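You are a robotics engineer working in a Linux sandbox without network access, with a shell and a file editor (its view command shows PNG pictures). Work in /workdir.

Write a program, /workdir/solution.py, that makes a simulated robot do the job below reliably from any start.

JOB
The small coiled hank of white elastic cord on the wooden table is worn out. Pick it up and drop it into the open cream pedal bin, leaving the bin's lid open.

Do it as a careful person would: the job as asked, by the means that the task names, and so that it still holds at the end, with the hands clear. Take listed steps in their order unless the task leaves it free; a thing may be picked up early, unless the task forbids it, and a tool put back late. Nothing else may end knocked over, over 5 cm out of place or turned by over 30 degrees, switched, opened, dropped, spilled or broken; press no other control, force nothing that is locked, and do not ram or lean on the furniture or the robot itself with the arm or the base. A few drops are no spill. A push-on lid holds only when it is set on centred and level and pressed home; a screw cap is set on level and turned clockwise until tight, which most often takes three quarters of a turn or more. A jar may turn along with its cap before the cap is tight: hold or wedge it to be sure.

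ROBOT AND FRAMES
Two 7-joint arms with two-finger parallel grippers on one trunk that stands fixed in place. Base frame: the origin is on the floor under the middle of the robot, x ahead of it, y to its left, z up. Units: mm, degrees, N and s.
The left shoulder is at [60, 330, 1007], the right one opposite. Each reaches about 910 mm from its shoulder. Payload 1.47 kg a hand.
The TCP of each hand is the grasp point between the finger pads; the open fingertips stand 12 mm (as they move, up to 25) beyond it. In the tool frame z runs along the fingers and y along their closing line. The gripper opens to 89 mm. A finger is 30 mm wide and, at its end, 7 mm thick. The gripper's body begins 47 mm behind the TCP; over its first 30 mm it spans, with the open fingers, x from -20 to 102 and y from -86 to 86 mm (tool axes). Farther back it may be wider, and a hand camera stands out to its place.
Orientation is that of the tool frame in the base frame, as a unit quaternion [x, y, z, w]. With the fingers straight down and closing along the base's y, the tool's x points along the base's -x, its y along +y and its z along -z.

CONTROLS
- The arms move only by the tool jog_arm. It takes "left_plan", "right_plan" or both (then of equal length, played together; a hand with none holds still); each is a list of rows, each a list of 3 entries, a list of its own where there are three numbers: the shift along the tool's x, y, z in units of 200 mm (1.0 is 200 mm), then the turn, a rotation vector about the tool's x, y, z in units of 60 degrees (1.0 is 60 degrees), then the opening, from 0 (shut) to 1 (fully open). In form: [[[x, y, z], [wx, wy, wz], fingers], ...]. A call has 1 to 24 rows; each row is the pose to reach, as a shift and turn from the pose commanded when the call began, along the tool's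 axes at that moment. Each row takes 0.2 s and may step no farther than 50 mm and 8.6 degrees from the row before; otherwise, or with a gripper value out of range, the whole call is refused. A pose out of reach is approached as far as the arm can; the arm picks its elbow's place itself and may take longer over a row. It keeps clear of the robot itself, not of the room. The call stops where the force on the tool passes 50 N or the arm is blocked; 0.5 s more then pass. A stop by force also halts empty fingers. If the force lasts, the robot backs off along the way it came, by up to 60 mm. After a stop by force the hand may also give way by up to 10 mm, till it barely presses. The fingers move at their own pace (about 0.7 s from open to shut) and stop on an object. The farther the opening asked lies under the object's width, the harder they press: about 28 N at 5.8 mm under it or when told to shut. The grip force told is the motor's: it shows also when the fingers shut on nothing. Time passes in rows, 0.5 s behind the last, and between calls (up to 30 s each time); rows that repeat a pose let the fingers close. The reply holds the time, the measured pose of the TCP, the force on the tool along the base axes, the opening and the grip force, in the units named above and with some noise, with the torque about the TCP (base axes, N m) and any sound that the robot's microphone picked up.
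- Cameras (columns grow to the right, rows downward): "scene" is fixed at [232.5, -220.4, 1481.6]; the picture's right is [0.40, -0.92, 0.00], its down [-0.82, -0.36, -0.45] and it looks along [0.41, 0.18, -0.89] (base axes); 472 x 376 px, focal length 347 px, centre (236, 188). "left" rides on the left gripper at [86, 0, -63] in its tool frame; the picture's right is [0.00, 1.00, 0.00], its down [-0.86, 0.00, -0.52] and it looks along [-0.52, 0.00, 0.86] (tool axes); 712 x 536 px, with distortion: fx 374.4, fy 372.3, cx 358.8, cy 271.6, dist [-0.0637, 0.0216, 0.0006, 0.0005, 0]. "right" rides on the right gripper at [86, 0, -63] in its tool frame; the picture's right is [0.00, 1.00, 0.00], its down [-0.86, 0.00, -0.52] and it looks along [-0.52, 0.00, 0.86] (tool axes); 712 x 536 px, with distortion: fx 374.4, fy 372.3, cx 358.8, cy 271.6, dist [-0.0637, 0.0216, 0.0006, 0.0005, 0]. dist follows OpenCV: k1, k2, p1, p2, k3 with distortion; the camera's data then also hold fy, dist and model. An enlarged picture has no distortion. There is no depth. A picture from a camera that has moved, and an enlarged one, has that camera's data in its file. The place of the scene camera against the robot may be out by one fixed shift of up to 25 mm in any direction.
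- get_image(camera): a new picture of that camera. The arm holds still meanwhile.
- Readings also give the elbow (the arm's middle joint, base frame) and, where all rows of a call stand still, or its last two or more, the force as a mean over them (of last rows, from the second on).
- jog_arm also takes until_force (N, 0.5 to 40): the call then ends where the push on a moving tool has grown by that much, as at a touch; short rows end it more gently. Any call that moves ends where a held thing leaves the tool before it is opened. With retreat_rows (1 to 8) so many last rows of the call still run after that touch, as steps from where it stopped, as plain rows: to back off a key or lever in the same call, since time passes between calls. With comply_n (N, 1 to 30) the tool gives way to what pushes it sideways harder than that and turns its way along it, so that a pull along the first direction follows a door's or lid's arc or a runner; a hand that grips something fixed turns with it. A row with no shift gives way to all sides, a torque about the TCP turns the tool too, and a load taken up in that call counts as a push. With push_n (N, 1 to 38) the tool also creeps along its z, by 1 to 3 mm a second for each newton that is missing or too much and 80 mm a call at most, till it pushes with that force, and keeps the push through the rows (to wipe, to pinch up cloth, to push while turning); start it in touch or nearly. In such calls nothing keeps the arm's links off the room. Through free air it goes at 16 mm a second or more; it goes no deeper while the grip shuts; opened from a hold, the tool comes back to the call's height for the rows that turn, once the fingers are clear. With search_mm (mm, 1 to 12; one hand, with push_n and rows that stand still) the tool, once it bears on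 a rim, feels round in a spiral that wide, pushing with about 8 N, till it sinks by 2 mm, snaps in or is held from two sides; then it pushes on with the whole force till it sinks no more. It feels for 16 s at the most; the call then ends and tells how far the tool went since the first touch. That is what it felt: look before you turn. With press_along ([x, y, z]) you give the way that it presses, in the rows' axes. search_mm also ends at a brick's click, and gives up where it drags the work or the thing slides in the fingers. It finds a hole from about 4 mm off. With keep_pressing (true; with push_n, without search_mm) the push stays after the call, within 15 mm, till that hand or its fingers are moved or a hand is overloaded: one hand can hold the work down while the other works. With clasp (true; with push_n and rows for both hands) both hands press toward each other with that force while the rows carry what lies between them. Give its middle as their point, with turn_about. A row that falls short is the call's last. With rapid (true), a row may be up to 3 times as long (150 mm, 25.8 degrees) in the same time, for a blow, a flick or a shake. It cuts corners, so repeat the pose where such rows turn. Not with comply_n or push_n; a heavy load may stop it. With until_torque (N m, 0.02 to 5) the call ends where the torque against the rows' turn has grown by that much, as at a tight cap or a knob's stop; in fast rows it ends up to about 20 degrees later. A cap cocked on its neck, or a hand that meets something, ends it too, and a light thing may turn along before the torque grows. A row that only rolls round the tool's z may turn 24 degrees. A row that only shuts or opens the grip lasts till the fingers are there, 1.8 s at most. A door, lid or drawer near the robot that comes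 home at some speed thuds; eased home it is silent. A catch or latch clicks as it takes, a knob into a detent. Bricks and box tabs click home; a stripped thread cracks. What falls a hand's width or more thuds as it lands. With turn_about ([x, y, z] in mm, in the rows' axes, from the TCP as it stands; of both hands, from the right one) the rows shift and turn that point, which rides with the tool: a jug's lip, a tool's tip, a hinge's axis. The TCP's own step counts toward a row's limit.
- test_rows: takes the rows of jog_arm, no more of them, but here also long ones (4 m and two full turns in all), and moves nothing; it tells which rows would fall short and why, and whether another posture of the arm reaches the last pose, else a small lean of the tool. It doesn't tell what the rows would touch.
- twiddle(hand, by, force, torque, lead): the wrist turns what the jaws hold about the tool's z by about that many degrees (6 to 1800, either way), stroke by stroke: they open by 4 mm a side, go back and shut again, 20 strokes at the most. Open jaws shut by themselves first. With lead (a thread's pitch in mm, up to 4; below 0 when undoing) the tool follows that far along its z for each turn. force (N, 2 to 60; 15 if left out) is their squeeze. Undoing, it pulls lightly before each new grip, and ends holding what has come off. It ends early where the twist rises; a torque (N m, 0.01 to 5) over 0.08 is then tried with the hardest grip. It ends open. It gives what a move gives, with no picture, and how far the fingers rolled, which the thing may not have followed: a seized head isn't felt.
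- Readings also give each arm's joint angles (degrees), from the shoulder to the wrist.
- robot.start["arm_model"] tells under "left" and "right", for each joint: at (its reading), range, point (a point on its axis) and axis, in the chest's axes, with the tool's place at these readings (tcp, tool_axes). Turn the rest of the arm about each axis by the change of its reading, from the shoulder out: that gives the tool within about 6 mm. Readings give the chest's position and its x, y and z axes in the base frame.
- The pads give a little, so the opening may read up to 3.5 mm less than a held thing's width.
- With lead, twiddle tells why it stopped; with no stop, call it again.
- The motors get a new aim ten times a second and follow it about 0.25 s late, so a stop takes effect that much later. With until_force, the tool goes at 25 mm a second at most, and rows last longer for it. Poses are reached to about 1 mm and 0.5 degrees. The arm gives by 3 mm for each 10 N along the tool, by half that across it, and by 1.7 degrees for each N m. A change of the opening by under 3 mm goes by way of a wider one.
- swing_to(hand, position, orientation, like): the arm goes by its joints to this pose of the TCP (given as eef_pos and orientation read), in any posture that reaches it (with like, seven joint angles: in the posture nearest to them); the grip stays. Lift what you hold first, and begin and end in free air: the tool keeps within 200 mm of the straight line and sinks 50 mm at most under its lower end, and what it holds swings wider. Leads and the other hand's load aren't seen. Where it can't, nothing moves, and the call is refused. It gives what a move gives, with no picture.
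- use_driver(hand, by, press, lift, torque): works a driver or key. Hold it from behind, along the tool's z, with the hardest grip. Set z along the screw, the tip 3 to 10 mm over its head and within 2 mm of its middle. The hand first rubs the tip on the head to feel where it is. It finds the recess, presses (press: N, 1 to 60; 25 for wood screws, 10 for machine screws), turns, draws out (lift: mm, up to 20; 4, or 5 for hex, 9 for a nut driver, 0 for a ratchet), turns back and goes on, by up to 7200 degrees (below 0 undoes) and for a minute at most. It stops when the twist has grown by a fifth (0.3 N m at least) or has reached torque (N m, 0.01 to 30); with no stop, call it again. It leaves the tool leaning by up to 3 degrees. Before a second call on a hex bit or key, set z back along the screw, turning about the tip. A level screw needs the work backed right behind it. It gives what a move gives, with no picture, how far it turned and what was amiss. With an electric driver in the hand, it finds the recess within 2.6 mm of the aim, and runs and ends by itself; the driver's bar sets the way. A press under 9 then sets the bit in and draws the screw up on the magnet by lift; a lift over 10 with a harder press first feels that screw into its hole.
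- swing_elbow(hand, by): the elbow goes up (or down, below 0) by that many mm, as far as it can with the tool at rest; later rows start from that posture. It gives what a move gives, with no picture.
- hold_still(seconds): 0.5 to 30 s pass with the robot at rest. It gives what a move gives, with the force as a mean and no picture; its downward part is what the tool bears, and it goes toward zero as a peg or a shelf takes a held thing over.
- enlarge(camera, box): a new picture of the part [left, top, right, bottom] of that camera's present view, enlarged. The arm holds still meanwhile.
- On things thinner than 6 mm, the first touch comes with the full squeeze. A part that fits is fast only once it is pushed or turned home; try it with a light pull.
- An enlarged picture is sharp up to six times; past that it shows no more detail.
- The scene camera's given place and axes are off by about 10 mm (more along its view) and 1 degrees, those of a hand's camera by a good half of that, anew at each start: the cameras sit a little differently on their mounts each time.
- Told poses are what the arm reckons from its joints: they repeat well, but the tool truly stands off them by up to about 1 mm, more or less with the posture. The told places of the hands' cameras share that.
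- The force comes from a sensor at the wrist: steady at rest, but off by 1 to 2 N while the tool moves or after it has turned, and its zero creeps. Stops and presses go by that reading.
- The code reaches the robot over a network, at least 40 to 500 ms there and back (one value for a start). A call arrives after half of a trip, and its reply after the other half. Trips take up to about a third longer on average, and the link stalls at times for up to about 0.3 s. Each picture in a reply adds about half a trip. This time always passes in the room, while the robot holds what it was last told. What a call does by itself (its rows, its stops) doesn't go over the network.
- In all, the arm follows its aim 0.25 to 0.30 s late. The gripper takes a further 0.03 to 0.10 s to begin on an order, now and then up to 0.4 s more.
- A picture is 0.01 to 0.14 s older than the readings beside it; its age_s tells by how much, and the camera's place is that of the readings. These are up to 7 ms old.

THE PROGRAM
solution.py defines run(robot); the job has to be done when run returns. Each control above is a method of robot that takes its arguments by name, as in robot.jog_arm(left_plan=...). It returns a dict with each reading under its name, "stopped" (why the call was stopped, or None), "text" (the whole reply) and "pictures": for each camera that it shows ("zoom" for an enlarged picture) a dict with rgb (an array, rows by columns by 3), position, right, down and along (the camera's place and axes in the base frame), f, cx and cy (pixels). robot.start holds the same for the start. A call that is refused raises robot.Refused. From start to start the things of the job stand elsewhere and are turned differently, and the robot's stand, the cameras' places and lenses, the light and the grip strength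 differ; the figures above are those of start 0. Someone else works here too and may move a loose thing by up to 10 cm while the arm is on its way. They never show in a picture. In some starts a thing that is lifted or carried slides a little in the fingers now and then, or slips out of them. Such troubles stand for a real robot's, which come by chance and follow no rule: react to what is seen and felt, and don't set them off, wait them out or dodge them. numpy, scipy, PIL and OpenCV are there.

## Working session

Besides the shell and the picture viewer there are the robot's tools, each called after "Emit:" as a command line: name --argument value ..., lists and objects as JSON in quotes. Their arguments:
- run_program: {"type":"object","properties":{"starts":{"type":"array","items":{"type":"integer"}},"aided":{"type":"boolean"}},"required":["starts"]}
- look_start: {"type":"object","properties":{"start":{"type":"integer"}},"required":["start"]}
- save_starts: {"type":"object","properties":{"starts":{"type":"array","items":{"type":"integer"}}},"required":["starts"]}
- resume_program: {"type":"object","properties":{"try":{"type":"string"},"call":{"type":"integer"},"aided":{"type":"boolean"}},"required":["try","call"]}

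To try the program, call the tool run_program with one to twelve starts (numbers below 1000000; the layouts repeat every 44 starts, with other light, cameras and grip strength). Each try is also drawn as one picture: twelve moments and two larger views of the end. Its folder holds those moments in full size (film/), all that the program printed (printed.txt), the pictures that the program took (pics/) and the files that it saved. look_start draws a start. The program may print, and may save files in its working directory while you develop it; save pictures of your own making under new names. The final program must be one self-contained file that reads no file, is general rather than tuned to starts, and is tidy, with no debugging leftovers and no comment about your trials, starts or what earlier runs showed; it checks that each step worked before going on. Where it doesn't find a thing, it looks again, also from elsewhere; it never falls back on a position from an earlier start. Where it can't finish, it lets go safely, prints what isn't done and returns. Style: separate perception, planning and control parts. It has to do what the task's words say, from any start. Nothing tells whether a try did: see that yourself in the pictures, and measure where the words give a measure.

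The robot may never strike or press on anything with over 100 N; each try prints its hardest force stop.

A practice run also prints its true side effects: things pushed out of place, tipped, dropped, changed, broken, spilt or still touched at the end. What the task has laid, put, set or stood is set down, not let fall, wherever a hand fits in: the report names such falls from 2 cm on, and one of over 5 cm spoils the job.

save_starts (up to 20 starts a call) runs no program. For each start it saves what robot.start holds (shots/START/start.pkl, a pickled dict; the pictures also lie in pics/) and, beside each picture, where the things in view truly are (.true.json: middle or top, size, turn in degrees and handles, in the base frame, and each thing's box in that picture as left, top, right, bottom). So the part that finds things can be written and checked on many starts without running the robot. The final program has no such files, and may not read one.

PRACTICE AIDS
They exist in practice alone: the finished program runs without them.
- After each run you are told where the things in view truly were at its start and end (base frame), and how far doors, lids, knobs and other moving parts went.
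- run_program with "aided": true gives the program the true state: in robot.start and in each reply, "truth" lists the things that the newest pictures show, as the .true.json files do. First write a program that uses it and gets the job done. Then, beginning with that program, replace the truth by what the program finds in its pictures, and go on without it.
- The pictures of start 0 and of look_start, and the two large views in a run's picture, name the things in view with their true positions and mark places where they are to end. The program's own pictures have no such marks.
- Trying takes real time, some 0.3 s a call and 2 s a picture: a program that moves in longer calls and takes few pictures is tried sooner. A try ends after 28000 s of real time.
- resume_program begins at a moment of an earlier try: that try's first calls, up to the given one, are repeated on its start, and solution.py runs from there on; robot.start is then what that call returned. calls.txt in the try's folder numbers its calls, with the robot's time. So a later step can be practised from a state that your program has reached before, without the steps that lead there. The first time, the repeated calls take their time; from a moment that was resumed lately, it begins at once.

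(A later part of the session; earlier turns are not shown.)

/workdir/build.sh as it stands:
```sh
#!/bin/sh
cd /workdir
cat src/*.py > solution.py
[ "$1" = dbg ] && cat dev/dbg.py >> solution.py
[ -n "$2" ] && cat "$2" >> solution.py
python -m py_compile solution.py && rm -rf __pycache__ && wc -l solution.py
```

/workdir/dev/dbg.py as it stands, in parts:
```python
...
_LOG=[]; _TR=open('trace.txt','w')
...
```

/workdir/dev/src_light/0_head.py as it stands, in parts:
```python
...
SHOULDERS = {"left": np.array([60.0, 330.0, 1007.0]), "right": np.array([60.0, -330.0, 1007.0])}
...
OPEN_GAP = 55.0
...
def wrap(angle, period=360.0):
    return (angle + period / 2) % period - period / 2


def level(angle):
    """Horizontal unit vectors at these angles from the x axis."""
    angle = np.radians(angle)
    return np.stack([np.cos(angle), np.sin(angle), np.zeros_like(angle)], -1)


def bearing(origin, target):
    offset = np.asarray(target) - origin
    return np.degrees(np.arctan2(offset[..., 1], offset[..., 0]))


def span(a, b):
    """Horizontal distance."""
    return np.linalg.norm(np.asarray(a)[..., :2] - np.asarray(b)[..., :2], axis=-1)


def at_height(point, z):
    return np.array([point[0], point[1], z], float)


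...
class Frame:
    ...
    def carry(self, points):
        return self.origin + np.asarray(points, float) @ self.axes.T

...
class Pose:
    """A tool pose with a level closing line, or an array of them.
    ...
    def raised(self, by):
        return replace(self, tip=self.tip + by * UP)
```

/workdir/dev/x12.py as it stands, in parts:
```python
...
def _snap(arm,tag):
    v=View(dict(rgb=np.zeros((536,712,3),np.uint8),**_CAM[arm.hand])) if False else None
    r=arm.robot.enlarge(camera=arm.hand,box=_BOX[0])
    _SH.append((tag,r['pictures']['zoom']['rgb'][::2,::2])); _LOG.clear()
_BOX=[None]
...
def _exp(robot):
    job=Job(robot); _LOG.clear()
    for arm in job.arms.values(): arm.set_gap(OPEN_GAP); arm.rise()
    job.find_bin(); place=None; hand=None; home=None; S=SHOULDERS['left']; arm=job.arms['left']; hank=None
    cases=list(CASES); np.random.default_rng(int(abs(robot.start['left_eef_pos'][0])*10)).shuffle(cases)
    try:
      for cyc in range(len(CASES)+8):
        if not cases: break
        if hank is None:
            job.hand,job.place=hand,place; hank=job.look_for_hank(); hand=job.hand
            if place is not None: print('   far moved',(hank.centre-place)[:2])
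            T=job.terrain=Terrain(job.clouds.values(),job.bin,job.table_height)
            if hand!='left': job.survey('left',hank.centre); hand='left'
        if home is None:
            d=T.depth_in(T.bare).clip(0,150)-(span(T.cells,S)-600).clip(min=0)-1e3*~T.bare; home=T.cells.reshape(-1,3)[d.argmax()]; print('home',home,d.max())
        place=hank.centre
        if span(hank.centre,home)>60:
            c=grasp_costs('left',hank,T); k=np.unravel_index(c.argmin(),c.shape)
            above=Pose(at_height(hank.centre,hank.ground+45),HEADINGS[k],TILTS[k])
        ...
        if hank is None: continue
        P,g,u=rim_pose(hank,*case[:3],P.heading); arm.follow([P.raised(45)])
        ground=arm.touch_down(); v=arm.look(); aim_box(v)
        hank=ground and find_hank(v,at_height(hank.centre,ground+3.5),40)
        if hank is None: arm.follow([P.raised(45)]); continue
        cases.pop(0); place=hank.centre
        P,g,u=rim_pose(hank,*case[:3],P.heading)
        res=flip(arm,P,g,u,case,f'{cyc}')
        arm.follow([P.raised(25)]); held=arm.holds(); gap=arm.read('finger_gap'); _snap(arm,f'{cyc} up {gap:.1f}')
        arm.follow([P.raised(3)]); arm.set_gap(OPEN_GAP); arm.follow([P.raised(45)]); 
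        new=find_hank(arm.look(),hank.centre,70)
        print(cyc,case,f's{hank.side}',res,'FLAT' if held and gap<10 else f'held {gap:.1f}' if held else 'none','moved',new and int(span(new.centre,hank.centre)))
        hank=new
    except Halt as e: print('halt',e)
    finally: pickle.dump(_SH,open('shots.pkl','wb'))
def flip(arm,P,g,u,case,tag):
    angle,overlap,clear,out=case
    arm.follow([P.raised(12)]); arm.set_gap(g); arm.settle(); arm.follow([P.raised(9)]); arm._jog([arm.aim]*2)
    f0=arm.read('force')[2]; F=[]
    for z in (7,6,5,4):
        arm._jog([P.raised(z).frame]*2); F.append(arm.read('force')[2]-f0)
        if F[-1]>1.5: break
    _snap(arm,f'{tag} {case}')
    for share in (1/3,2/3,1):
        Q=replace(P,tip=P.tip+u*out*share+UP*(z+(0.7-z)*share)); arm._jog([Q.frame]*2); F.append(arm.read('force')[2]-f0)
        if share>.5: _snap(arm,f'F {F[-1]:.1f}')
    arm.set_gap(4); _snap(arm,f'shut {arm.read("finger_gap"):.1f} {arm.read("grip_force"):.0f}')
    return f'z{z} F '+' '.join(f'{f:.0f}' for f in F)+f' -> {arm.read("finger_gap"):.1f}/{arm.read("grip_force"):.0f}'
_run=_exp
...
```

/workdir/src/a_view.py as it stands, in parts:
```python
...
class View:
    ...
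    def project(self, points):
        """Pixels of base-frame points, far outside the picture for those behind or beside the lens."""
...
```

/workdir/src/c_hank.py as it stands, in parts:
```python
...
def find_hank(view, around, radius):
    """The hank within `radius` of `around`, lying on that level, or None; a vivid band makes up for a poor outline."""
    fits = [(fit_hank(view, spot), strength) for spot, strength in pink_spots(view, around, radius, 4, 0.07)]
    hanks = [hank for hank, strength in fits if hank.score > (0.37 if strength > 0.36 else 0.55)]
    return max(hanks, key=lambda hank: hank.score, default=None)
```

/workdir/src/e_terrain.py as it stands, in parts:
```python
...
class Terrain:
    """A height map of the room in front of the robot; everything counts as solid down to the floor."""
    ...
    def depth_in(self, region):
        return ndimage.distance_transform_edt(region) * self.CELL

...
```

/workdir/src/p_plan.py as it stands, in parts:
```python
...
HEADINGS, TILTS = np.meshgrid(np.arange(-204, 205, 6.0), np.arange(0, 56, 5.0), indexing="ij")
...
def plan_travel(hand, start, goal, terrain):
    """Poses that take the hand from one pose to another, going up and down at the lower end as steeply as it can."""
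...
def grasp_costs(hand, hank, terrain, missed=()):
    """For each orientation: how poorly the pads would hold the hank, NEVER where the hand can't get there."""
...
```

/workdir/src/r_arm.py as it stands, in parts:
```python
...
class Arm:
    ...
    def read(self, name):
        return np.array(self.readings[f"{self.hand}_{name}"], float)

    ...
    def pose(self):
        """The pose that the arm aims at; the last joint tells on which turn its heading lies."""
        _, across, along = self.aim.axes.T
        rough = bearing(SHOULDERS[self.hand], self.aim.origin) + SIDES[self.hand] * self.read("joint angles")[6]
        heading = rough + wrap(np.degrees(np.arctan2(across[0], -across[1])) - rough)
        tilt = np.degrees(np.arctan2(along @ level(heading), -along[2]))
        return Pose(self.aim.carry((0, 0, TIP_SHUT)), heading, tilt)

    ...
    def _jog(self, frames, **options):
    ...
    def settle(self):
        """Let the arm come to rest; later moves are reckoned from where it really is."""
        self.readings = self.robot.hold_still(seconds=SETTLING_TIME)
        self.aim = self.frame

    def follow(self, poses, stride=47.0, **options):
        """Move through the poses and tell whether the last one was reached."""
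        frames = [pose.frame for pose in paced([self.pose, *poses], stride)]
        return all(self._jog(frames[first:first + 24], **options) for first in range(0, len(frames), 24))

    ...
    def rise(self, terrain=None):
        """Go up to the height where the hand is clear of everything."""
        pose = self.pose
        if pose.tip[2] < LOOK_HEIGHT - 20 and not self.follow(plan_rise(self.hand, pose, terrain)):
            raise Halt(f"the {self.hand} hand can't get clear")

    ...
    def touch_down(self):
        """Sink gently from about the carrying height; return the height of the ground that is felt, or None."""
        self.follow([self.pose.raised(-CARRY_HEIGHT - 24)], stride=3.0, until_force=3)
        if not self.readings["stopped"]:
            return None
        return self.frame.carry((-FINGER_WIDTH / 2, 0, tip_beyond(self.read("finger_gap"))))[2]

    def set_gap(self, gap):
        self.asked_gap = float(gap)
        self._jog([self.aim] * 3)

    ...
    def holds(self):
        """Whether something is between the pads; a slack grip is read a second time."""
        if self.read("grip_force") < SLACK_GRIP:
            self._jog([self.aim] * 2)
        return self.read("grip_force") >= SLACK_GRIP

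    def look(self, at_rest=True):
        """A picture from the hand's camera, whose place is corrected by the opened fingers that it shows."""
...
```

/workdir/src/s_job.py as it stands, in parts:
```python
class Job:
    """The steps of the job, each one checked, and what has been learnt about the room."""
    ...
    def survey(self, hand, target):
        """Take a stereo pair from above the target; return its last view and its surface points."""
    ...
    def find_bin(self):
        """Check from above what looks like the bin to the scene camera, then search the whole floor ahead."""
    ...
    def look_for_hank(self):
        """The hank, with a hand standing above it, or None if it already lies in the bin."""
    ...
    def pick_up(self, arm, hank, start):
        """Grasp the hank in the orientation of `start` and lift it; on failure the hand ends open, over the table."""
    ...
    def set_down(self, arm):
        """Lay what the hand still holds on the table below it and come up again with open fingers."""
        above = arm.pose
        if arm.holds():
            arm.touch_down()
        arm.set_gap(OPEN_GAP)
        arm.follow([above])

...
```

View /workdir/view/flip11.png

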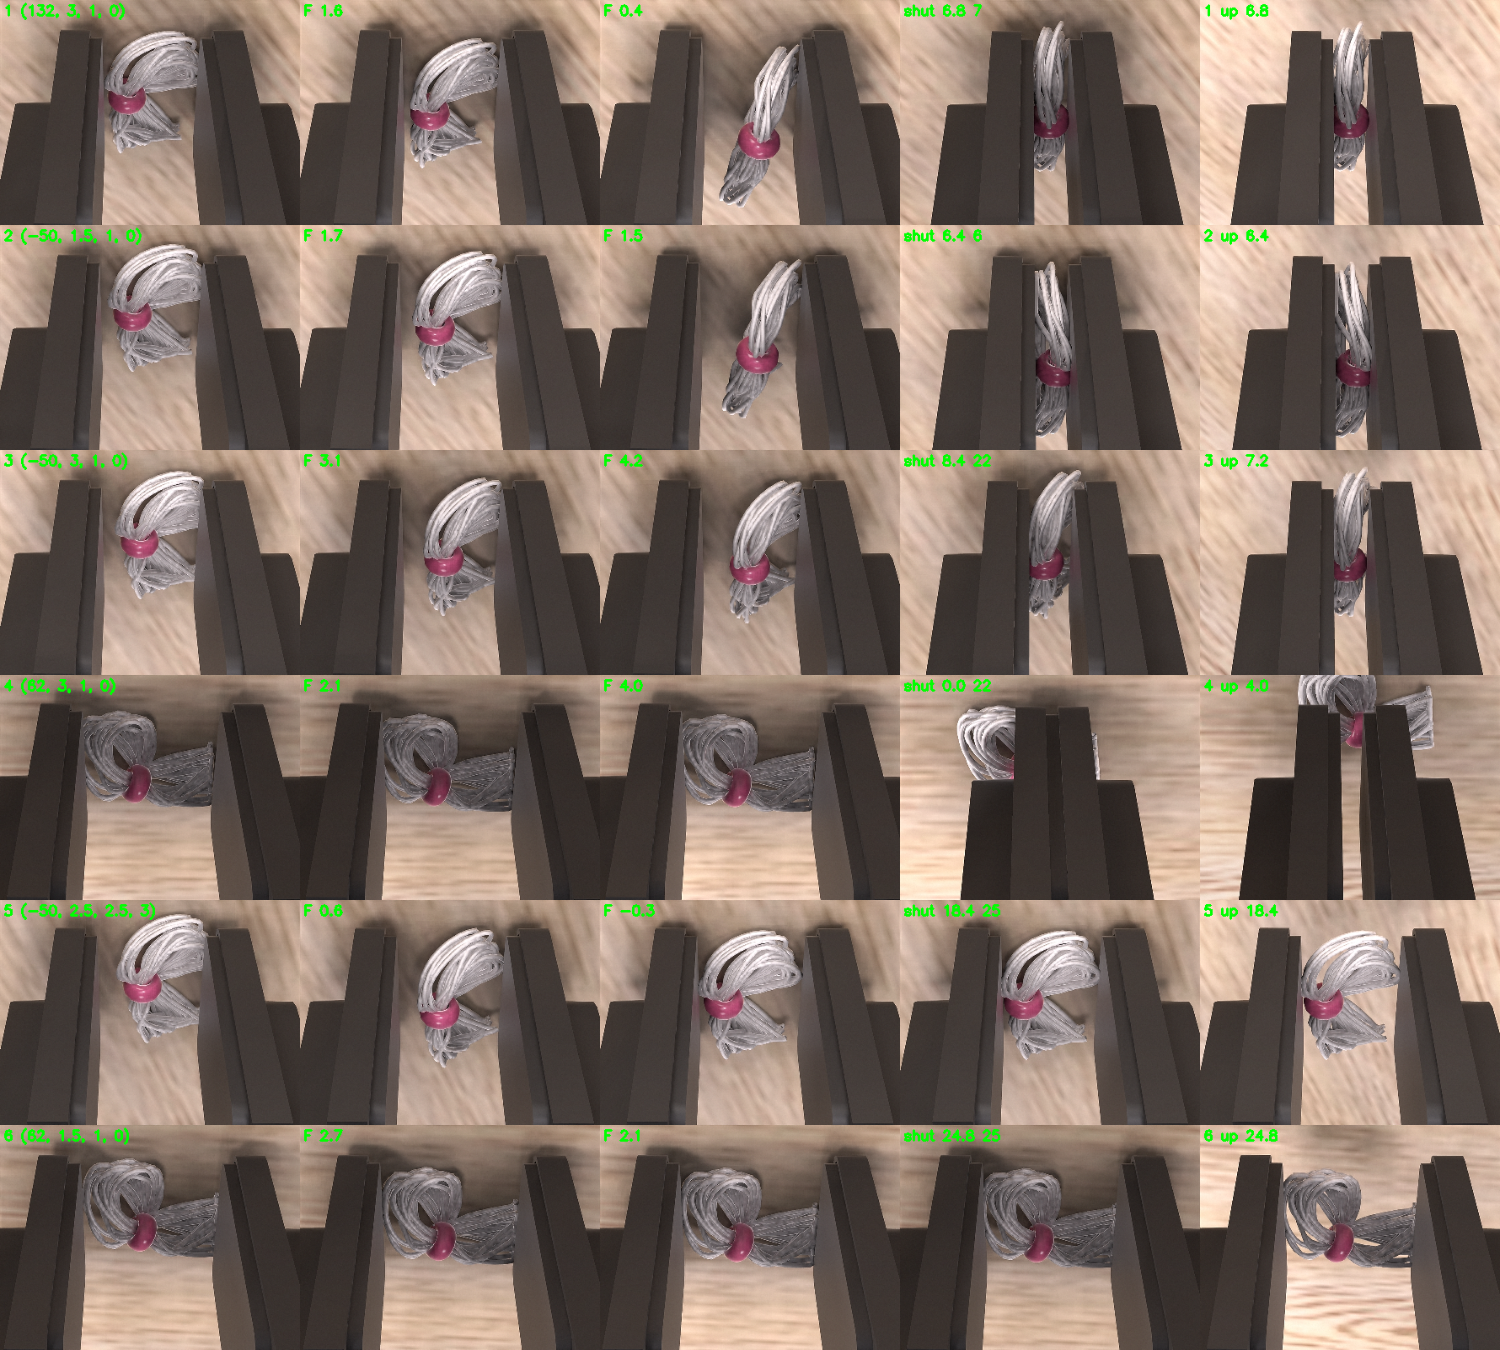

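View /workdir/view/flip23.png

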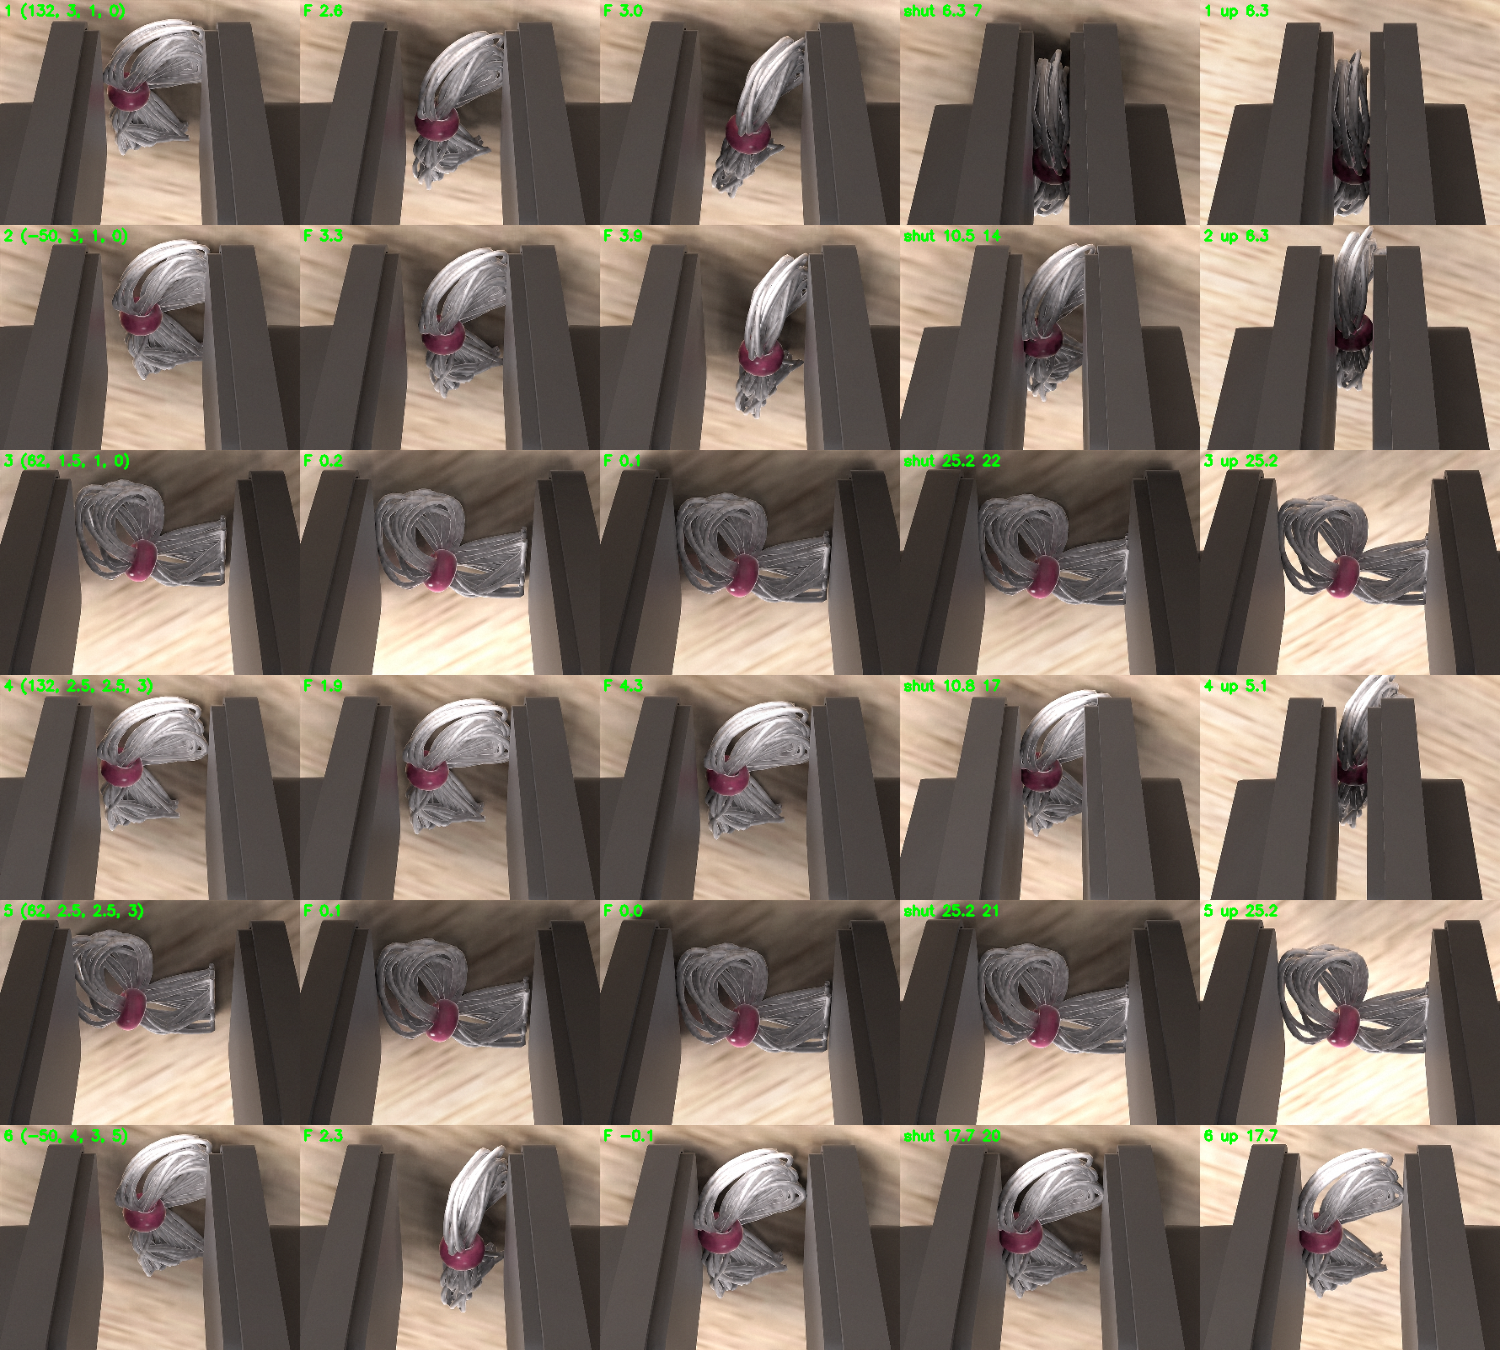

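```bash
cd /workdir
cat > dev/x13.py <<'E'

# ---- experiment: tip the hank upright with one fingertip, close on its faces, carry it about
_SH=[]
def _snap(arm,tag):
    r=arm.robot.enlarge(camera=arm.hand,box=_BOX[0])
    _SH.append((tag,r['pictures']['zoom']['rgb'][::2,::2])); _LOG.clear()
_BOX=[None]
def aim_box(view):
    p=view.project(view.tool.carry((0,0,16))); _BOX[0]=[int(p[0]-96),int(p[1]-72),int(p[0]+96),int(p[1]+72)]
def rim_pose(hank,under,shift,heading=None):
    out=hank.yaw+hank.side*-49; b=bearing(SHOULDERS['left'],hank.centre)
    if heading is None: heading=b+wrap(out+90-b,180)
    u=level(heading+90); u=u*np.sign(u@level(out)); o=hank.outline-hank.centre
    a,bb=(o@u).max(),(o@u).min(); al=o@level(heading)
    return Pose(at_height(hank.centre+u*((a+bb)/2+shift)+level(heading)*(al.max()+al.min())/2,hank.ground),heading,0.),a-bb-under,u
def _exp(robot):
    job=Job(robot); _LOG.clear()
    for arm in job.arms.values(): arm.set_gap(OPEN_GAP); arm.rise()
    job.find_bin(); place=None; hand=None; home=None; S=SHOULDERS['left']; arm=job.arms['left']; hank=None
    cases=list(CASES); np.random.default_rng(int(abs(robot.start['left_eef_pos'][0])*10)).shuffle(cases)
    try:
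      for cyc in range(len(CASES)+10):
        if not cases: break
        if hank is None:
            job.hand,job.place=hand,place; hank=job.look_for_hank(); hand=job.hand
            if hank is None: break
            if place is not None: print('   far moved',(hank.centre-place)[:2])
            T=job.terrain=Terrain(job.clouds.values(),job.bin,job.table_height)
            if hand!='left': job.survey('left',hank.centre); hand='left'
        if home is None:
            d=T.depth_in(T.bare).clip(0,150)-(span(T.cells,S)-600).clip(min=0)-1e3*~T.bare; home=T.cells.reshape(-1,3)[d.argmax()]; print('home',home,d.max())
        place=hank.centre
        if span(hank.centre,home)>80:
            c=grasp_costs('left',hank,T); k=np.unravel_index(c.argmin(),c.shape)
            above=Pose(at_height(hank.centre,hank.ground+45),HEADINGS[k],TILTS[k])
            if job.pick_up(arm,hank,above):
                arm.follow([Pose(at_height(home,above.tip[2]),above.heading,above.tilt)]); job.set_down(arm); place=home
            hank=None; continue
        case=cases[0]; P,g,u=rim_pose(hank,*case[:2])
        way=plan_travel('left',arm.pose,P.raised(45),T) or [P.raised(45)]
        arm.follow(way); hank=find_hank(arm.look(),hank.centre,40)
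        if hank is None: continue
        P,g,u=rim_pose(hank,*case[:2],P.heading); arm.follow([P.raised(45)])
        ground=arm.touch_down(); v=arm.look(); aim_box(v)
        hank=ground and find_hank(v,at_height(hank.centre,ground+3.5),40)
        if hank is None: arm.follow([P.raised(45)]); continue
        cases.pop(0); place=hank.centre
        P,g,u=rim_pose(hank,*case[:2],P.heading)
        res=flip(arm,P,g,u,case,f'{cyc}')
        arm.follow([arm.pose.raised(30)]); held=arm.holds(); gap=arm.read('finger_gap'); _snap(arm,f'{cyc} up {gap:.1f}')
        flat=held and gap<10; trip=''
        if flat:
            arm.set_gap(2); Q=replace(P,tip=at_height(home,P.tip[2]+30)); t0=arm.readings['time_s']
            for leg in range(4):
                arm.follow([replace(Q,tip=Q.tip+40*level(a)) for a in (0,120,240,0,120,240)],stride=40)
                h=arm.holds(); trip+=f' {arm.read("finger_gap"):.1f}/{arm.read("grip_force"):.0f}'; _snap(arm,f'leg {leg} {arm.read("finger_gap"):.1f}')
                if not h or arm.read('finger_gap')<3: trip+=' LOST'; break
            trip+=f' t{arm.readings["time_s"]-t0:.0f}'; P=replace(Q,tip=at_height(home,P.tip[2])); arm.follow([P.raised(30)]); place=at_height(home,place[2])
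        if arm.holds(): arm.touch_down()
        arm.set_gap(OPEN_GAP); arm.follow([P.raised(45)]); 
        new=find_hank(arm.look(),place,110)
        print(cyc,case,f's{hank.side}',res,'FLAT' if flat else f'held' if held else 'none',f'{gap:.1f}',trip,'moved',new and int(span(new.centre,place)))
        hank=new
    except Halt as e: print('halt',e)
    finally: pickle.dump(_SH,open('shots.pkl','wb'))
def flip(arm,P,g,u,case,tag):
    under,shift,low,style=case
    arm.follow([P.raised(12)]); arm.set_gap(g); arm.settle(); arm.follow([P.raised(9)]); arm._jog([arm.aim]*2)
    f0=arm.read('force')[2]; F=[]; g0=arm.read('finger_gap')
    arm._jog([P.raised(z).frame for z in (7.5,6,5,4,4)]); F.append(arm.read('force')[2]-f0)
    for z in np.linspace(4,low,4)[1:]:
        Q=P.raised(z); arm._jog([Q.frame]*2); F.append(arm.read('force')[2]-f0)
    _snap(arm,f'{tag} {case}')
    if style=='sym': arm.set_gap(4)
    else:
        for gap in np.linspace(g,5,4)[1:]:
            arm.asked_gap=gap; arm._jog([replace(Q,tip=Q.tip+u*(g-gap)/2*style).frame]*2)
        arm.set_gap(4)
    _snap(arm,f'shut {arm.read("finger_gap"):.1f} {arm.read("grip_force"):.0f}')
    return f'g{g:.1f}/{g0:.1f} F '+' '.join(f'{f:.0f}' for f in F)+f' -> {arm.read("finger_gap"):.1f}/{arm.read("grip_force"):.0f}'
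_run=_exp
_print=print; _OUT=open('res.txt','w')
def print(*a,file=_OUT,flush=True): _print(*a,file=file,flush=True)
CASES=[(un,sh,0.7,st) for un in (1.2,2,2.8) for sh in (0.5,2) for st in ('sym',1)]
E
./build.sh dbg dev/x13.py
```

```text
1328 solution.py
```

Emit:
run_program --starts '[3,15,21,26,11,23]'

```text
start 3: the program ran to its end; ended at 613 s after 485 calls; force stops 2, the hardest at 50 N; side effects: none; picture: runs/060_start3/film.png
truly, at the start (base frame, mm): elastic cord hank middle [464.0, 632.0, 753.0], turned -26.0 degrees; pedal bin middle [581.0, -58.0, 172.0], turned 77.0 degrees; die press lever middle [584.0, 768.0, 881.0], turned to -0.0 degrees (shut 0.0, open 36.0)
truly, at the end (base frame, mm): elastic cord hank middle [378.0, 497.0, 752.0], turned -74.0 degrees; pedal bin middle [581.0, -58.0, 172.0], turned 77.0 degrees; stiff felt square middle [629.0, 665.0, 751.0], turned -51.0 degrees; tailor's chalk middle [338.0, 808.0, 753.0], turned -25.0 degrees; die press lever middle [584.0, 768.0, 881.0], turned to -0.0 degrees (shut 0.0, open 36.0); cotton square middle [736.0, 502.0, 763.0], its own corners [[590.0, 500.0, 764.0], [726.0, 362.0, 763.0], [868.0, 499.0, 763.0], [732.0, 637.0, 763.0]], 100% lying open; wool pressing mat middle [737.0, 508.0, 756.0], turned -45.0 degrees; stiff felt square middle [677.0, 713.0, 751.0], turned -42.0 degrees; stiff felt square middle [725.0, 761.0, 751.0], turned -33.0 degrees
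truly, parts that move: die press lever turns from 0 (shut) to 36 (open) degrees: -0 at the start, -0 to -0 on the way, -0 at the end

start 15: the program ran to its end; ended at 695 s after 491 calls; force stops 0; side effects: none; picture: runs/060_start15/film.png
truly, at the start (base frame, mm): elastic cord hank middle [452.0, 266.0, 753.0], turned 1.0 degrees; pedal bin middle [531.0, -401.0, 172.0], turned 128.0 degrees; cotton square middle [675.0, 34.0, 763.0], its own corners [[571.0, 136.0, 764.0], [569.0, -58.0, 763.0], [767.0, -61.0, 763.0], [768.0, 133.0, 763.0]], 100% lying open; wool pressing mat middle [680.0, 38.0, 756.0], turned -90.0 degrees; stiff felt square middle [715.0, 225.0, 751.0], turned -96.0 degrees; die press lever middle [756.0, 330.0, 881.0], turned to -0.0 degrees (shut 0.0, open 36.0); stiff felt square middle [783.0, 225.0, 751.0], turned -87.0 degrees
truly, at the end (base frame, mm): elastic cord hank middle [594.0, 378.0, 753.0], turned 121.0 degrees; pedal bin middle [531.0, -401.0, 172.0], turned 128.0 degrees; stiff felt square middle [715.0, 225.0, 751.0], turned -96.0 degrees; wool pressing mat middle [680.0, 38.0, 756.0], turned -90.0 degrees; cotton square middle [675.0, 34.0, 763.0], its own corners [[571.0, 136.0, 764.0], [569.0, -58.0, 763.0], [767.0, -61.0, 763.0], [768.0, 133.0, 763.0]], 100% lying open
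truly, parts that move: die press lever turns from 0 (shut) to 36 (open) degrees: -0 at the start, -0 to -0 on the way, -0 at the end

start 21: the program ran to its end; ended at 932 s after 665 calls; force stops 0; side effects: none; picture: runs/060_start21/film.png
truly, at the start (base frame, mm): elastic cord hank middle [737.0, 348.0, 753.0], turned -48.0 degrees; pedal bin middle [433.0, -171.0, 172.0], turned -109.0 degrees
truly, at the end (base frame, mm): elastic cord hank middle [618.0, 163.0, 752.0], turned 48.0 degrees; pedal bin middle [433.0, -171.0, 172.0], turned -109.0 degrees; cotton square middle [925.0, 84.0, 763.0], its own corners [[821.0, 185.0, 764.0], [819.0, -8.0, 763.0], [1017.0, -11.0, 763.0], [1018.0, 182.0, 763.0]], 100% lying open; wool pressing mat middle [930.0, 88.0, 756.0], turned -90.0 degrees; stiff felt square middle [965.0, 275.0, 751.0], turned -96.0 degrees; stiff felt square middle [1033.0, 275.0, 751.0], turned -87.0 degrees
truly, parts that move: die press lever turns from 0 (shut) to 36 (open) degrees: -0 at the start, -0 to -0 on the way, -0 at the end

start 26: the program ran to its end; ended at 638 s after 462 calls; force stops 2, the hardest at 50 N; side effects: none; picture: runs/060_start26/film.png
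truly, at the start (base frame, mm): elastic cord hank middle [597.0, 297.0, 753.0], turned -68.0 degrees; pedal bin middle [562.0, -303.0, 172.0], turned -84.0 degrees; sponge middle [1008.0, -220.0, 816.0]; cotton square middle [775.0, 134.0, 763.0], its own corners [[671.0, 235.0, 764.0], [669.0, 42.0, 763.0], [867.0, 39.0, 763.0], [868.0, 232.0, 763.0]], 100% lying open; wool pressing mat middle [780.0, 138.0, 756.0], turned -90.0 degrees
truly, at the end (base frame, mm): elastic cord hank middle [598.0, 566.0, 752.0], turned -48.0 degrees; pedal bin middle [562.0, -303.0, 172.0], turned -84.0 degrees; tailor's chalk middle [711.0, 632.0, 753.0], turned -70.0 degrees; die press lever middle [856.0, 430.0, 881.0], turned to -0.0 degrees (shut 0.0, open 36.0); felt offcut middle [822.0, 764.0, 758.0], its own corners [[806.0, 796.0, 757.0], [804.0, 734.0, 757.0], [843.0, 732.0, 758.0], [839.0, 792.0, 758.0]], 100% lying open; felt offcut middle [835.0, 757.0, 756.0], its own corners [[808.0, 790.0, 756.0], [812.0, 718.0, 755.0], [862.0, 720.0, 757.0], [850.0, 793.0, 757.0]], 100% lying open; felt offcut middle [829.0, 778.0, 754.0], its own corners [[790.0, 812.0, 753.0], [788.0, 712.0, 753.0], [862.0, 710.0, 755.0], [861.0, 852.0, 755.0]], 100% lying open; felt offcut middle [841.0, 777.0, 753.0], its own corners [[771.0, 861.0, 751.0], [796.0, 686.0, 751.0], [914.0, 702.0, 754.0], [875.0, 873.0, 753.0]], 100% lying open; stiff felt square middle [815.0, 325.0, 751.0], turned -96.0 degrees; felt offcut middle [877.0, 751.0, 756.0], its own corners [[867.0, 770.0, 757.0], [866.0, 728.0, 756.0], [894.0, 734.0, 756.0], [881.0, 771.0, 756.0]], 100% lying open; felt offcut middle [883.0, 781.0, 751.0], its own corners [[814.0, 866.0, 751.0], [851.0, 675.0, 751.0], [960.0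, 696.0, 751.0], [913.0, 891.0, 751.0]], 100% lying open; felt offcut middle [900.0, 773.0, 753.0], its own corners [[870.0, 840.0, 753.0], [887.0, 718.0, 753.0], [933.0, 716.0, 753.0], [920.0, 822.0, 753.0]], 100% lying open; stiff felt square middle [883.0, 325.0, 751.0], turned -87.0 degrees; stiff felt square middle [951.0, 325.0, 751.0], turned -78.0 degrees
truly, parts that move: die press lever turns from 0 (shut) to 36 (open) degrees: -0 at the start, -0 to -0 on the way, -0 at the end

start 11: the program ran to its end; ended at 638 s after 440 calls; force stops 0; side effects: none; picture: runs/060_start11/film.png
truly, at the start (base frame, mm): elastic cord hank middle [600.0, 325.0, 753.0], turned 13.0 degrees; pedal bin middle [514.0, -362.0, 172.0], turned 134.0 degrees
truly, at the end (base frame, mm): elastic cord hank middle [663.0, 332.0, 758.0], turned 54.0 degrees; pedal bin middle [514.0, -362.0, 172.0], turned 134.0 degrees; cotton square middle [925.0, 84.0, 763.0], its own corners [[821.0, 185.0, 764.0], [819.0, -8.0, 763.0], [1017.0, -11.0, 763.0], [1018.0, 182.0, 763.0]], 100% lying open; wool pressing mat middle [930.0, 88.0, 756.0], turned -90.0 degrees

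start 23: the program ran to its end; ended at 145 s after 84 calls; force stops 3, the hardest at 72 N; side effects: none; picture: runs/060_start23/film.png
truly, at the start (base frame, mm): elastic cord hank middle [536.0, 265.0, 753.0], turned -23.0 degrees; pedal bin middle [630.0, -326.0, 172.0], turned -176.0 degrees; cotton square middle [725.0, -16.0, 763.0], its own corners [[621.0, 85.0, 764.0], [619.0, -108.0, 763.0], [816.0, -111.0, 763.0], [818.0, 83.0, 763.0]], 100% lying open; wool pressing mat middle [730.0, -12.0, 756.0], turned -90.0 degrees; die press lever middle [806.0, 280.0, 881.0], turned to -0.0 degrees (shut 0.0, open 36.0); stiff felt square middle [765.0, 175.0, 751.0], turned -96.0 degrees; sponge middle [958.0, -370.0, 816.0]
truly, at the end (base frame, mm): elastic cord hank middle [637.0, 272.0, 753.0], turned -31.0 degrees; pedal bin middle [630.0, -326.0, 172.0], turned -176.0 degrees; die press lever middle [806.0, 280.0, 881.0], turned to -0.0 degrees (shut 0.0, open 36.0); stiff felt square middle [765.0, 175.0, 751.0], turned -96.0 degrees; tailor's chalk middle [661.0, 482.0, 753.0], turned -70.0 degrees; stiff felt square middle [833.0, 175.0, 751.0], turned -87.0 degrees
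truly, parts that move: die press lever turns from 0 (shut) to 36 (open) degrees: -0 at the start, -0 to 3.5 on the way, -0 at the end
```

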